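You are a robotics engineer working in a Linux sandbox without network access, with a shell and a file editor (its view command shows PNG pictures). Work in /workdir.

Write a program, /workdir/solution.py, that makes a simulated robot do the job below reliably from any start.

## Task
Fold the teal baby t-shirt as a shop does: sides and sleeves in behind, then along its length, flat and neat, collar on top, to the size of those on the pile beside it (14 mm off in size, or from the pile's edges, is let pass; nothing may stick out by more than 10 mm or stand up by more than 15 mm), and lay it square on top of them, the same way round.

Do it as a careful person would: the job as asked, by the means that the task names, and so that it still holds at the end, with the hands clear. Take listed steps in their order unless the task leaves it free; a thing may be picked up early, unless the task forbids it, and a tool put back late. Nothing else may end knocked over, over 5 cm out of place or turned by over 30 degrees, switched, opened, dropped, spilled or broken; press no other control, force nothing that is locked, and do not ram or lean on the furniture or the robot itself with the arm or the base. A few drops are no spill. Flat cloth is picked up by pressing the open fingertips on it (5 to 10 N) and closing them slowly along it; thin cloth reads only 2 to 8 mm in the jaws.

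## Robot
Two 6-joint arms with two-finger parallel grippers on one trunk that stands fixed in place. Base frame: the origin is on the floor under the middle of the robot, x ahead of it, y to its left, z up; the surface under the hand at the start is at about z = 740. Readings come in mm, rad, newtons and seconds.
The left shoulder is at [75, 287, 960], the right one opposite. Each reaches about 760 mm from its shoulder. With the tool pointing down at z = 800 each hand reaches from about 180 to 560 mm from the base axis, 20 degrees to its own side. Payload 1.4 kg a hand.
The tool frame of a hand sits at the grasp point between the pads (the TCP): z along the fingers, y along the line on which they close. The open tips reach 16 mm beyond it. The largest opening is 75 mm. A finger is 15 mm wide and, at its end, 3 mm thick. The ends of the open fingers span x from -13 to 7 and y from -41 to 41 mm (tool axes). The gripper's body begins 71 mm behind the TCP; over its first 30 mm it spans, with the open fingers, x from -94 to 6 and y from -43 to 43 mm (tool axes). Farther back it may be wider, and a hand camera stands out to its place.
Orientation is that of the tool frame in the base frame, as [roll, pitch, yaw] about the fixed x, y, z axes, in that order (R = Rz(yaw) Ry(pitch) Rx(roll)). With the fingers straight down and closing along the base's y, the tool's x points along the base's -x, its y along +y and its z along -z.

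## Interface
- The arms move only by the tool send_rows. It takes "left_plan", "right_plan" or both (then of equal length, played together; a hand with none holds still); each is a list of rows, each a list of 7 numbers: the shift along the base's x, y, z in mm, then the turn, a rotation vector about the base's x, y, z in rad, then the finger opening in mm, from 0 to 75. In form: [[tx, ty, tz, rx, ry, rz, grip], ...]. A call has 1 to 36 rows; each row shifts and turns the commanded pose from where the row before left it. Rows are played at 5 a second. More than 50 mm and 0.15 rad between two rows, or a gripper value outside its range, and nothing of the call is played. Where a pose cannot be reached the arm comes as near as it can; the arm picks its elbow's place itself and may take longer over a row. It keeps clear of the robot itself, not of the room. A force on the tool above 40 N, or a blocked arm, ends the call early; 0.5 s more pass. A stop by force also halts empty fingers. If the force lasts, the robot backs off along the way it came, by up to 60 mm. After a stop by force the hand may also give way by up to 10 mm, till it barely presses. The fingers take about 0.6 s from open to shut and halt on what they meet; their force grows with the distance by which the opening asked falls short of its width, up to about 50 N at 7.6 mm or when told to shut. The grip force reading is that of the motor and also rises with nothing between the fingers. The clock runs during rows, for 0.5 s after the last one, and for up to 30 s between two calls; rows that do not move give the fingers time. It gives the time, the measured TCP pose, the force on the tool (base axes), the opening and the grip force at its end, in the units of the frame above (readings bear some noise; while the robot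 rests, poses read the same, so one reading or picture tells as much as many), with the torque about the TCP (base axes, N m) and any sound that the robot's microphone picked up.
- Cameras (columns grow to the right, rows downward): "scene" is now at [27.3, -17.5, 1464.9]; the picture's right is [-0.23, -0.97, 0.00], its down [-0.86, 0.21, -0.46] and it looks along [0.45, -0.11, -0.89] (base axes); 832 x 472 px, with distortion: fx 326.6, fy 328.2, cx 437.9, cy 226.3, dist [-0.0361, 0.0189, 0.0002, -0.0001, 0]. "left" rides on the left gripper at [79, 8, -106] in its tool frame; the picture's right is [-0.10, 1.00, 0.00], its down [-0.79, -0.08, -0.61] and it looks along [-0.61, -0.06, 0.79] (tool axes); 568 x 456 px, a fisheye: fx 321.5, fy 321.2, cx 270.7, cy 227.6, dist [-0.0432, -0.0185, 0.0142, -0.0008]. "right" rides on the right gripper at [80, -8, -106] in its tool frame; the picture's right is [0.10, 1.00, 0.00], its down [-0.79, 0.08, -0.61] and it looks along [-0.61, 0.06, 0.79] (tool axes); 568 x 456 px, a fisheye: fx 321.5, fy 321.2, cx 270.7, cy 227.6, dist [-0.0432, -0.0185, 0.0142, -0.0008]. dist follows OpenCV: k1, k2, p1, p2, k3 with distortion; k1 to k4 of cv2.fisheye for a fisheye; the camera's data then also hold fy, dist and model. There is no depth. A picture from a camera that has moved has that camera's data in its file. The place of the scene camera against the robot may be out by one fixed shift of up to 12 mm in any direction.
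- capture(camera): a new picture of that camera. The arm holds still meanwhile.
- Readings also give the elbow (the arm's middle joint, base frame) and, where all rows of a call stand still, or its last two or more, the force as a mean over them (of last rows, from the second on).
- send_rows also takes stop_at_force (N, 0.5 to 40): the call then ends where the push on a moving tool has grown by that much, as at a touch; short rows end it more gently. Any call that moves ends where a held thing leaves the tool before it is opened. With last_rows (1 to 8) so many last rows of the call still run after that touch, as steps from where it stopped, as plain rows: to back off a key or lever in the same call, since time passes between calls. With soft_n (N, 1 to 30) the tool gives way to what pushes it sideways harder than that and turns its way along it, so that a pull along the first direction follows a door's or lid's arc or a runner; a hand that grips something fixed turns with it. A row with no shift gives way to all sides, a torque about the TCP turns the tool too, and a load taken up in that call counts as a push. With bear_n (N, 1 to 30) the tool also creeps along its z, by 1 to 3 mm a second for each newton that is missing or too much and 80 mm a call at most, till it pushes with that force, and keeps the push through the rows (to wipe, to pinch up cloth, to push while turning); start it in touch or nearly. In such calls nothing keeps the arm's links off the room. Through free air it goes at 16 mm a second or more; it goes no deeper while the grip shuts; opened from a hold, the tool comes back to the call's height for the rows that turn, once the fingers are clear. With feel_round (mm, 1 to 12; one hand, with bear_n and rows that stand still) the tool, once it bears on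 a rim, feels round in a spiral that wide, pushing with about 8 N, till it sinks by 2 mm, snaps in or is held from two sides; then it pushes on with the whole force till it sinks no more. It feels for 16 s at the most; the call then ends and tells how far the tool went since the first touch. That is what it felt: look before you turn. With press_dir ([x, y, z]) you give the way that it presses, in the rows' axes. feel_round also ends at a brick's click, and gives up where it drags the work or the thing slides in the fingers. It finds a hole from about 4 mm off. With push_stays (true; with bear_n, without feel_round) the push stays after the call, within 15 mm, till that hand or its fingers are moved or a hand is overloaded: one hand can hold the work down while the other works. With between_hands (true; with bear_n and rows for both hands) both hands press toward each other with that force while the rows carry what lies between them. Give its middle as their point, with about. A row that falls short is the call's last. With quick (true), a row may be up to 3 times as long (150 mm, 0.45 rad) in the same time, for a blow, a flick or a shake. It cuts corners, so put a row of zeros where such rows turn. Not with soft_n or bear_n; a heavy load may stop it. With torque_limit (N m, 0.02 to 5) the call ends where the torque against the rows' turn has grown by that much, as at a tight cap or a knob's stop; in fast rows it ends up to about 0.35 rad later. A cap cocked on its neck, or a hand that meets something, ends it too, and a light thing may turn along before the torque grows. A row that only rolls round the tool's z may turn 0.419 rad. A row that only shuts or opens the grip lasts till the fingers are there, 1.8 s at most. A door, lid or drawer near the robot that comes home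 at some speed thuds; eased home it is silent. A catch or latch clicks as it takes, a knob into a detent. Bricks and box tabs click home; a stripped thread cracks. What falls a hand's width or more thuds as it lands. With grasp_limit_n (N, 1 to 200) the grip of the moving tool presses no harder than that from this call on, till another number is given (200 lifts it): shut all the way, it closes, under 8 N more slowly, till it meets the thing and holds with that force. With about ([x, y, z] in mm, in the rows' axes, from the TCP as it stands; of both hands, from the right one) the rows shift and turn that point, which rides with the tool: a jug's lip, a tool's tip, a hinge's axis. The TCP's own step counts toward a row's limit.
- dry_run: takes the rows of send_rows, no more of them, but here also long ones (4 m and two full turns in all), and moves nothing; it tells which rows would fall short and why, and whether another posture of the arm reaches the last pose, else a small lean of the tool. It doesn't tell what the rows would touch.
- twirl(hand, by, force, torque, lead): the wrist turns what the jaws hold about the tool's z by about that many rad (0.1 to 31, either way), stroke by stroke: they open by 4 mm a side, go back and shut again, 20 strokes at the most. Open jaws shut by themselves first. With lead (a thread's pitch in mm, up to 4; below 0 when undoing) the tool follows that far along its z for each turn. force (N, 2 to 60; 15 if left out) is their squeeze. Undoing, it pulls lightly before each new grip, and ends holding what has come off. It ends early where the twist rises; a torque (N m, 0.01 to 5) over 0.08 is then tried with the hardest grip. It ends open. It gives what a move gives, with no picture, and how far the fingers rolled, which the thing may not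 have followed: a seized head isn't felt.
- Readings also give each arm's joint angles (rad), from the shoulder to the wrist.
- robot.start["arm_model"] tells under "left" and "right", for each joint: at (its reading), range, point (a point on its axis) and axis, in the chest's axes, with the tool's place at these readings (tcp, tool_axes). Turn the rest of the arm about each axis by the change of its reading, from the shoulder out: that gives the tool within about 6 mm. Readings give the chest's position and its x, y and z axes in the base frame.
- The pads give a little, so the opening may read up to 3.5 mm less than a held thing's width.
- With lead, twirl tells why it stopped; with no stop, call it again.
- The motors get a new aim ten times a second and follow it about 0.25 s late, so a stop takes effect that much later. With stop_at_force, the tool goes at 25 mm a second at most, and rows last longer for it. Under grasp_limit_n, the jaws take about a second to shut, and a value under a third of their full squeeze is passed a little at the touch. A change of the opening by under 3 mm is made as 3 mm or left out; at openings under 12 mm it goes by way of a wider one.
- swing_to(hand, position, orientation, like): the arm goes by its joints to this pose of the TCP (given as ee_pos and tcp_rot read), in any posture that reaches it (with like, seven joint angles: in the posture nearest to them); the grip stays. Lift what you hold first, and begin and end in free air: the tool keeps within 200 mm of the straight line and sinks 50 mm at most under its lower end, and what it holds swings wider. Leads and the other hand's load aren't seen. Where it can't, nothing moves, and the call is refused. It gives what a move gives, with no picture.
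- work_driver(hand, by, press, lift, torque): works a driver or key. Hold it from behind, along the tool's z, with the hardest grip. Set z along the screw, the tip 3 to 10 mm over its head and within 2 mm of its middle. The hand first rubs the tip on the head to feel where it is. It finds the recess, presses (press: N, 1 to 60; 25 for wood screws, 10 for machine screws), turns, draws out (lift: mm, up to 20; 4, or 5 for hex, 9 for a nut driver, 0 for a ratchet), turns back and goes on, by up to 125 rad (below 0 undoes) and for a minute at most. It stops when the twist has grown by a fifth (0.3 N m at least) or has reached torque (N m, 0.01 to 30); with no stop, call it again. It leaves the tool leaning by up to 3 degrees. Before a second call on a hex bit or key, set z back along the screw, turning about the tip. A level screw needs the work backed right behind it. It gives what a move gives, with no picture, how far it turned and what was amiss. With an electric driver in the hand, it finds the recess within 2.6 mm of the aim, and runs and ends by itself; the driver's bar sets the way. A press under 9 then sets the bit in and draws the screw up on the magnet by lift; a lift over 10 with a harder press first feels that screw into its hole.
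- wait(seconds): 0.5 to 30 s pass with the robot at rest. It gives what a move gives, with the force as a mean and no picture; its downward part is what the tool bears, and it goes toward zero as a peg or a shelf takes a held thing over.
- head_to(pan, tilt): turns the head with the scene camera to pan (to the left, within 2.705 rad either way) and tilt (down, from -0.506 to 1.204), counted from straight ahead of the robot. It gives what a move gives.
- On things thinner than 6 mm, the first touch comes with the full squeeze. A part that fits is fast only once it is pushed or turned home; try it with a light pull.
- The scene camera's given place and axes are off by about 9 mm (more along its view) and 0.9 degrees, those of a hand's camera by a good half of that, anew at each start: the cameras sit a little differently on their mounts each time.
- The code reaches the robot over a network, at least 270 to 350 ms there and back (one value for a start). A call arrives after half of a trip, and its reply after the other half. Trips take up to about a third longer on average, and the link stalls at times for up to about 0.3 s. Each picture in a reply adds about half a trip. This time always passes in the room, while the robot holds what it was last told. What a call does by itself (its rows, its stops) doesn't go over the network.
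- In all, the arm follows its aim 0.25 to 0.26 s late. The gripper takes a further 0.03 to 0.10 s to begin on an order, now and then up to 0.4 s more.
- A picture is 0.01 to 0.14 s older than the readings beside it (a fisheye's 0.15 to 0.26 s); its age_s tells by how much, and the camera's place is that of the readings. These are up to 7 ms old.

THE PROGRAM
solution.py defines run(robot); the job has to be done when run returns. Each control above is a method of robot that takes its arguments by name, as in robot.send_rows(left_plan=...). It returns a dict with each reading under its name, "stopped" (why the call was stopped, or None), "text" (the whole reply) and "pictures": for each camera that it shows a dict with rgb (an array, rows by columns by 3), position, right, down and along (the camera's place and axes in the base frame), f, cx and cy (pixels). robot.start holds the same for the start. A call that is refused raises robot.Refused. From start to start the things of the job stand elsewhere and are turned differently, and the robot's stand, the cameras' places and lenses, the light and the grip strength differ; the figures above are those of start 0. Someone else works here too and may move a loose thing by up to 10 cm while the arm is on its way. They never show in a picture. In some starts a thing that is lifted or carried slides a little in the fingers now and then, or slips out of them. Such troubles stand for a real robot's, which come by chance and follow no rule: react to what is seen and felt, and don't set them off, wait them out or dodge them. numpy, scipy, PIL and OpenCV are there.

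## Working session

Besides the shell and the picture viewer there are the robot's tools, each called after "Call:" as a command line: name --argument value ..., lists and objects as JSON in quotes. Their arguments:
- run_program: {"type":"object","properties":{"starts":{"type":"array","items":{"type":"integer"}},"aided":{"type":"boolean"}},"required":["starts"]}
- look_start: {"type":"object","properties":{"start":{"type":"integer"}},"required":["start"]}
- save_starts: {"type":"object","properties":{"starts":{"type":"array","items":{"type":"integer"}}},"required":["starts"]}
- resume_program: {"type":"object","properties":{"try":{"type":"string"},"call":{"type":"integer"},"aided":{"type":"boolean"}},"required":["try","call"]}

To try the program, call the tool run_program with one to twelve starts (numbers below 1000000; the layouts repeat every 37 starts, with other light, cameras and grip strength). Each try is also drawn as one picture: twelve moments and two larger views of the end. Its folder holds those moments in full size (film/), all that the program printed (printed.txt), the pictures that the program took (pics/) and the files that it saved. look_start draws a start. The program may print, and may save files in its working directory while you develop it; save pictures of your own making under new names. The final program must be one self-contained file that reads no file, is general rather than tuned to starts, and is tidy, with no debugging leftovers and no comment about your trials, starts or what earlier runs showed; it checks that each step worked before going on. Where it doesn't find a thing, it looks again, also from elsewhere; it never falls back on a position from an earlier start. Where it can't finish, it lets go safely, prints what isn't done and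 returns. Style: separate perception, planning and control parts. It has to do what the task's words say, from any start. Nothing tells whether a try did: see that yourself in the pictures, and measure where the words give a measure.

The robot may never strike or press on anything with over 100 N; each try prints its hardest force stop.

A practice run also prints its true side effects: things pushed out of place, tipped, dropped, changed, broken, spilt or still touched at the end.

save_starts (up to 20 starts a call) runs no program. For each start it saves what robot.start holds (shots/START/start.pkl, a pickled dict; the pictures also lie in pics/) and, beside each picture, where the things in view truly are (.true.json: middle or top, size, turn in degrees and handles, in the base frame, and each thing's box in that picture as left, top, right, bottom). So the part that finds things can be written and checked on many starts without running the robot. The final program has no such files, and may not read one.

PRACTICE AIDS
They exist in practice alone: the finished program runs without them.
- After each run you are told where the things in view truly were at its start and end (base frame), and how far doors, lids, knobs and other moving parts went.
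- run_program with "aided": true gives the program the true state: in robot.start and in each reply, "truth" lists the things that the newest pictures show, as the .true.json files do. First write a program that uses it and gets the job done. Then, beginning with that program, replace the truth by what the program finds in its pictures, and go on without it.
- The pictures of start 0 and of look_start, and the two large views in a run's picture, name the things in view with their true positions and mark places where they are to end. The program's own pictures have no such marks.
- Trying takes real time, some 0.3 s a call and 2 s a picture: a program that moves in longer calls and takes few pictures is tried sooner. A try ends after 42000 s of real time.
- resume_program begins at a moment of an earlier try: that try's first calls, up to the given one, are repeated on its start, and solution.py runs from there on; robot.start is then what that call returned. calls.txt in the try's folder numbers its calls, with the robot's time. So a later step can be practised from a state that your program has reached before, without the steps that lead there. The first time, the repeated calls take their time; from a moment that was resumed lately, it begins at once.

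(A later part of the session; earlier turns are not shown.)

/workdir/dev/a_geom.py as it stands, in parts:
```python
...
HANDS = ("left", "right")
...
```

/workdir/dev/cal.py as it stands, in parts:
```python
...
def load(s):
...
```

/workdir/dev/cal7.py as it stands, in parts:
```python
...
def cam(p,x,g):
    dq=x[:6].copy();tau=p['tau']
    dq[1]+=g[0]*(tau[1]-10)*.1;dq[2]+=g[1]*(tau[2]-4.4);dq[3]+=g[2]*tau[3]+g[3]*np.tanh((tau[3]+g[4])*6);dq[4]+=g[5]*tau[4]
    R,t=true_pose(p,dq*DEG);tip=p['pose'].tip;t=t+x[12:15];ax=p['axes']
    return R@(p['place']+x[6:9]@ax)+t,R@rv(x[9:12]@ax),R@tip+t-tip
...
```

```bash
cd /workdir/dev; (OMP_NUM_THREADS=1 python3 cal8.py 1,2 1,2,6 1,2,13 1,12,6 0,1,2,6 > /tmp/a.txt &  OMP_NUM_THREADS=1 python3 cal8.py 1,2,6,9 1,2,3,6 1,3,12,6,13 0,1,2,3,6,9,12,13 > /tmp/b.txt; wait); cat /tmp/a.txt /tmp/b.txt; cat > t.py <<'E'
from cal7 import *
import re
X,g=pickle.load(open('cal7.pkl','rb'))
# predicted z of the tips at the touches of run 027
for s in (5,8,9,11,14,16,24,30,35):
    out={h:[] for h in HANDS}
    for l in open(f'/workdir/runs/027_start{s}/log.txt'):
        m=re.search(r'stop \|(.) tip \[([^\]]*)\].*touch',l)
        if m: out['left' if m[1]=='l' else 'right'].append(float(m[2].split()[2]))
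    print(s,*[(h[0],out[h][:3],np.mean([cam(p,X[s,h],g)[2][2] for p in D[s]['pics'][h]]).round(1)) for h in HANDS])
E
python3 t.py
```

```text
['c01', 'c02'] rms [2.4 1.5 4.1] max [ 5.3  4.8 11.2] pile [-3.9 -0. ] [0.4 1. ] share min 0.97
['c01', 'c02', 'c06'] rms [2.2 1.1 3.1] max [5.2 3.1 5.6] pile [-3.8 -0. ] [0.4 1. ] share min 0.94
['c01', 'c02', 'c13'] rms [2.1 1.6 3.2] max [5.2 4.8 8.8] pile [-3.9 -0.1] [0.4 1. ] share min 0.98
['c01', 'c12', 'c06'] rms [2.2 1.5 2.9] max [5.2 4.4 5.8] pile [-3.8  0. ] [0.4 1. ] share min 0.93
['c00', 'c01', 'c02', 'c06'] rms [2.1 1.1 2.6] max [6.1 3.8 5.1] pile [-3.9  0. ] [0.4 1. ] share min 0.95
['c01', 'c02', 'c06', 'c09'] rms [2.  1.9 2.1] max [6.3 5.6 6. ] pile [-3.7 -0. ] [0.4 1. ] share min 0.93
['c01', 'c02', 'c03', 'c06'] rms [2.4 1.1 3.1] max [6.2 3.3 5.7] pile [-3.8 -0. ] [0.4 1. ] share min 0.95
['c01', 'c03', 'c12', 'c06', 'c13'] rms [2.  1.1 2.2] max [5.6 3.3 4.8] pile [-3.8  0. ] [0.4 1. ] share min 0.94
['c00', 'c01', 'c02', 'c03', 'c06', 'c09', 'c12', 'c13'] rms [1. 1. 1.] max [3.7 2.4 2.3] pile [-3.8  0.1] [0.5 1. ] share min 0.93
5 ('l', [747.0, 745.0, 762.0], np.float64(-5.0)) ('r', [752.0, 753.0, 744.0], np.float64(-5.7))
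8 ('l', [742.0, 746.0, 756.0], np.float64(-2.7)) ('r', [742.0, 738.0, 745.0], np.float64(-2.7))
9 ('l', [742.0, 747.0, 757.0], np.float64(-4.5)) ('r', [749.0, 749.0, 742.0], np.float64(-4.4))
11 ('l', [740.0, 753.0, 753.0], np.float64(-6.3)) ('r', [746.0, 740.0, 741.0], np.float64(-4.5))
14 ('l', [743.0, 755.0, 754.0], np.float64(-6.8)) ('r', [745.0, 747.0, 760.0], np.float64(-2.0))
16 ('l', [742.0, 747.0, 747.0], np.float64(-2.9)) ('r', [753.0, 753.0, 747.0], np.float64(-5.9))
24 ('l', [743.0, 745.0, 757.0], np.float64(-3.5)) ('r', [760.0, 761.0, 761.0], np.float64(-6.7))
30 ('l', [741.0, 742.0, 741.0], np.float64(-2.6)) ('r', [733.0, 733.0, 734.0], np.float64(3.5))
35 ('l', [743.0, 748.0, 748.0], np.float64(-6.2)) ('r', [748.0, 742.0, 759.0], np.float64(-1.6))
```

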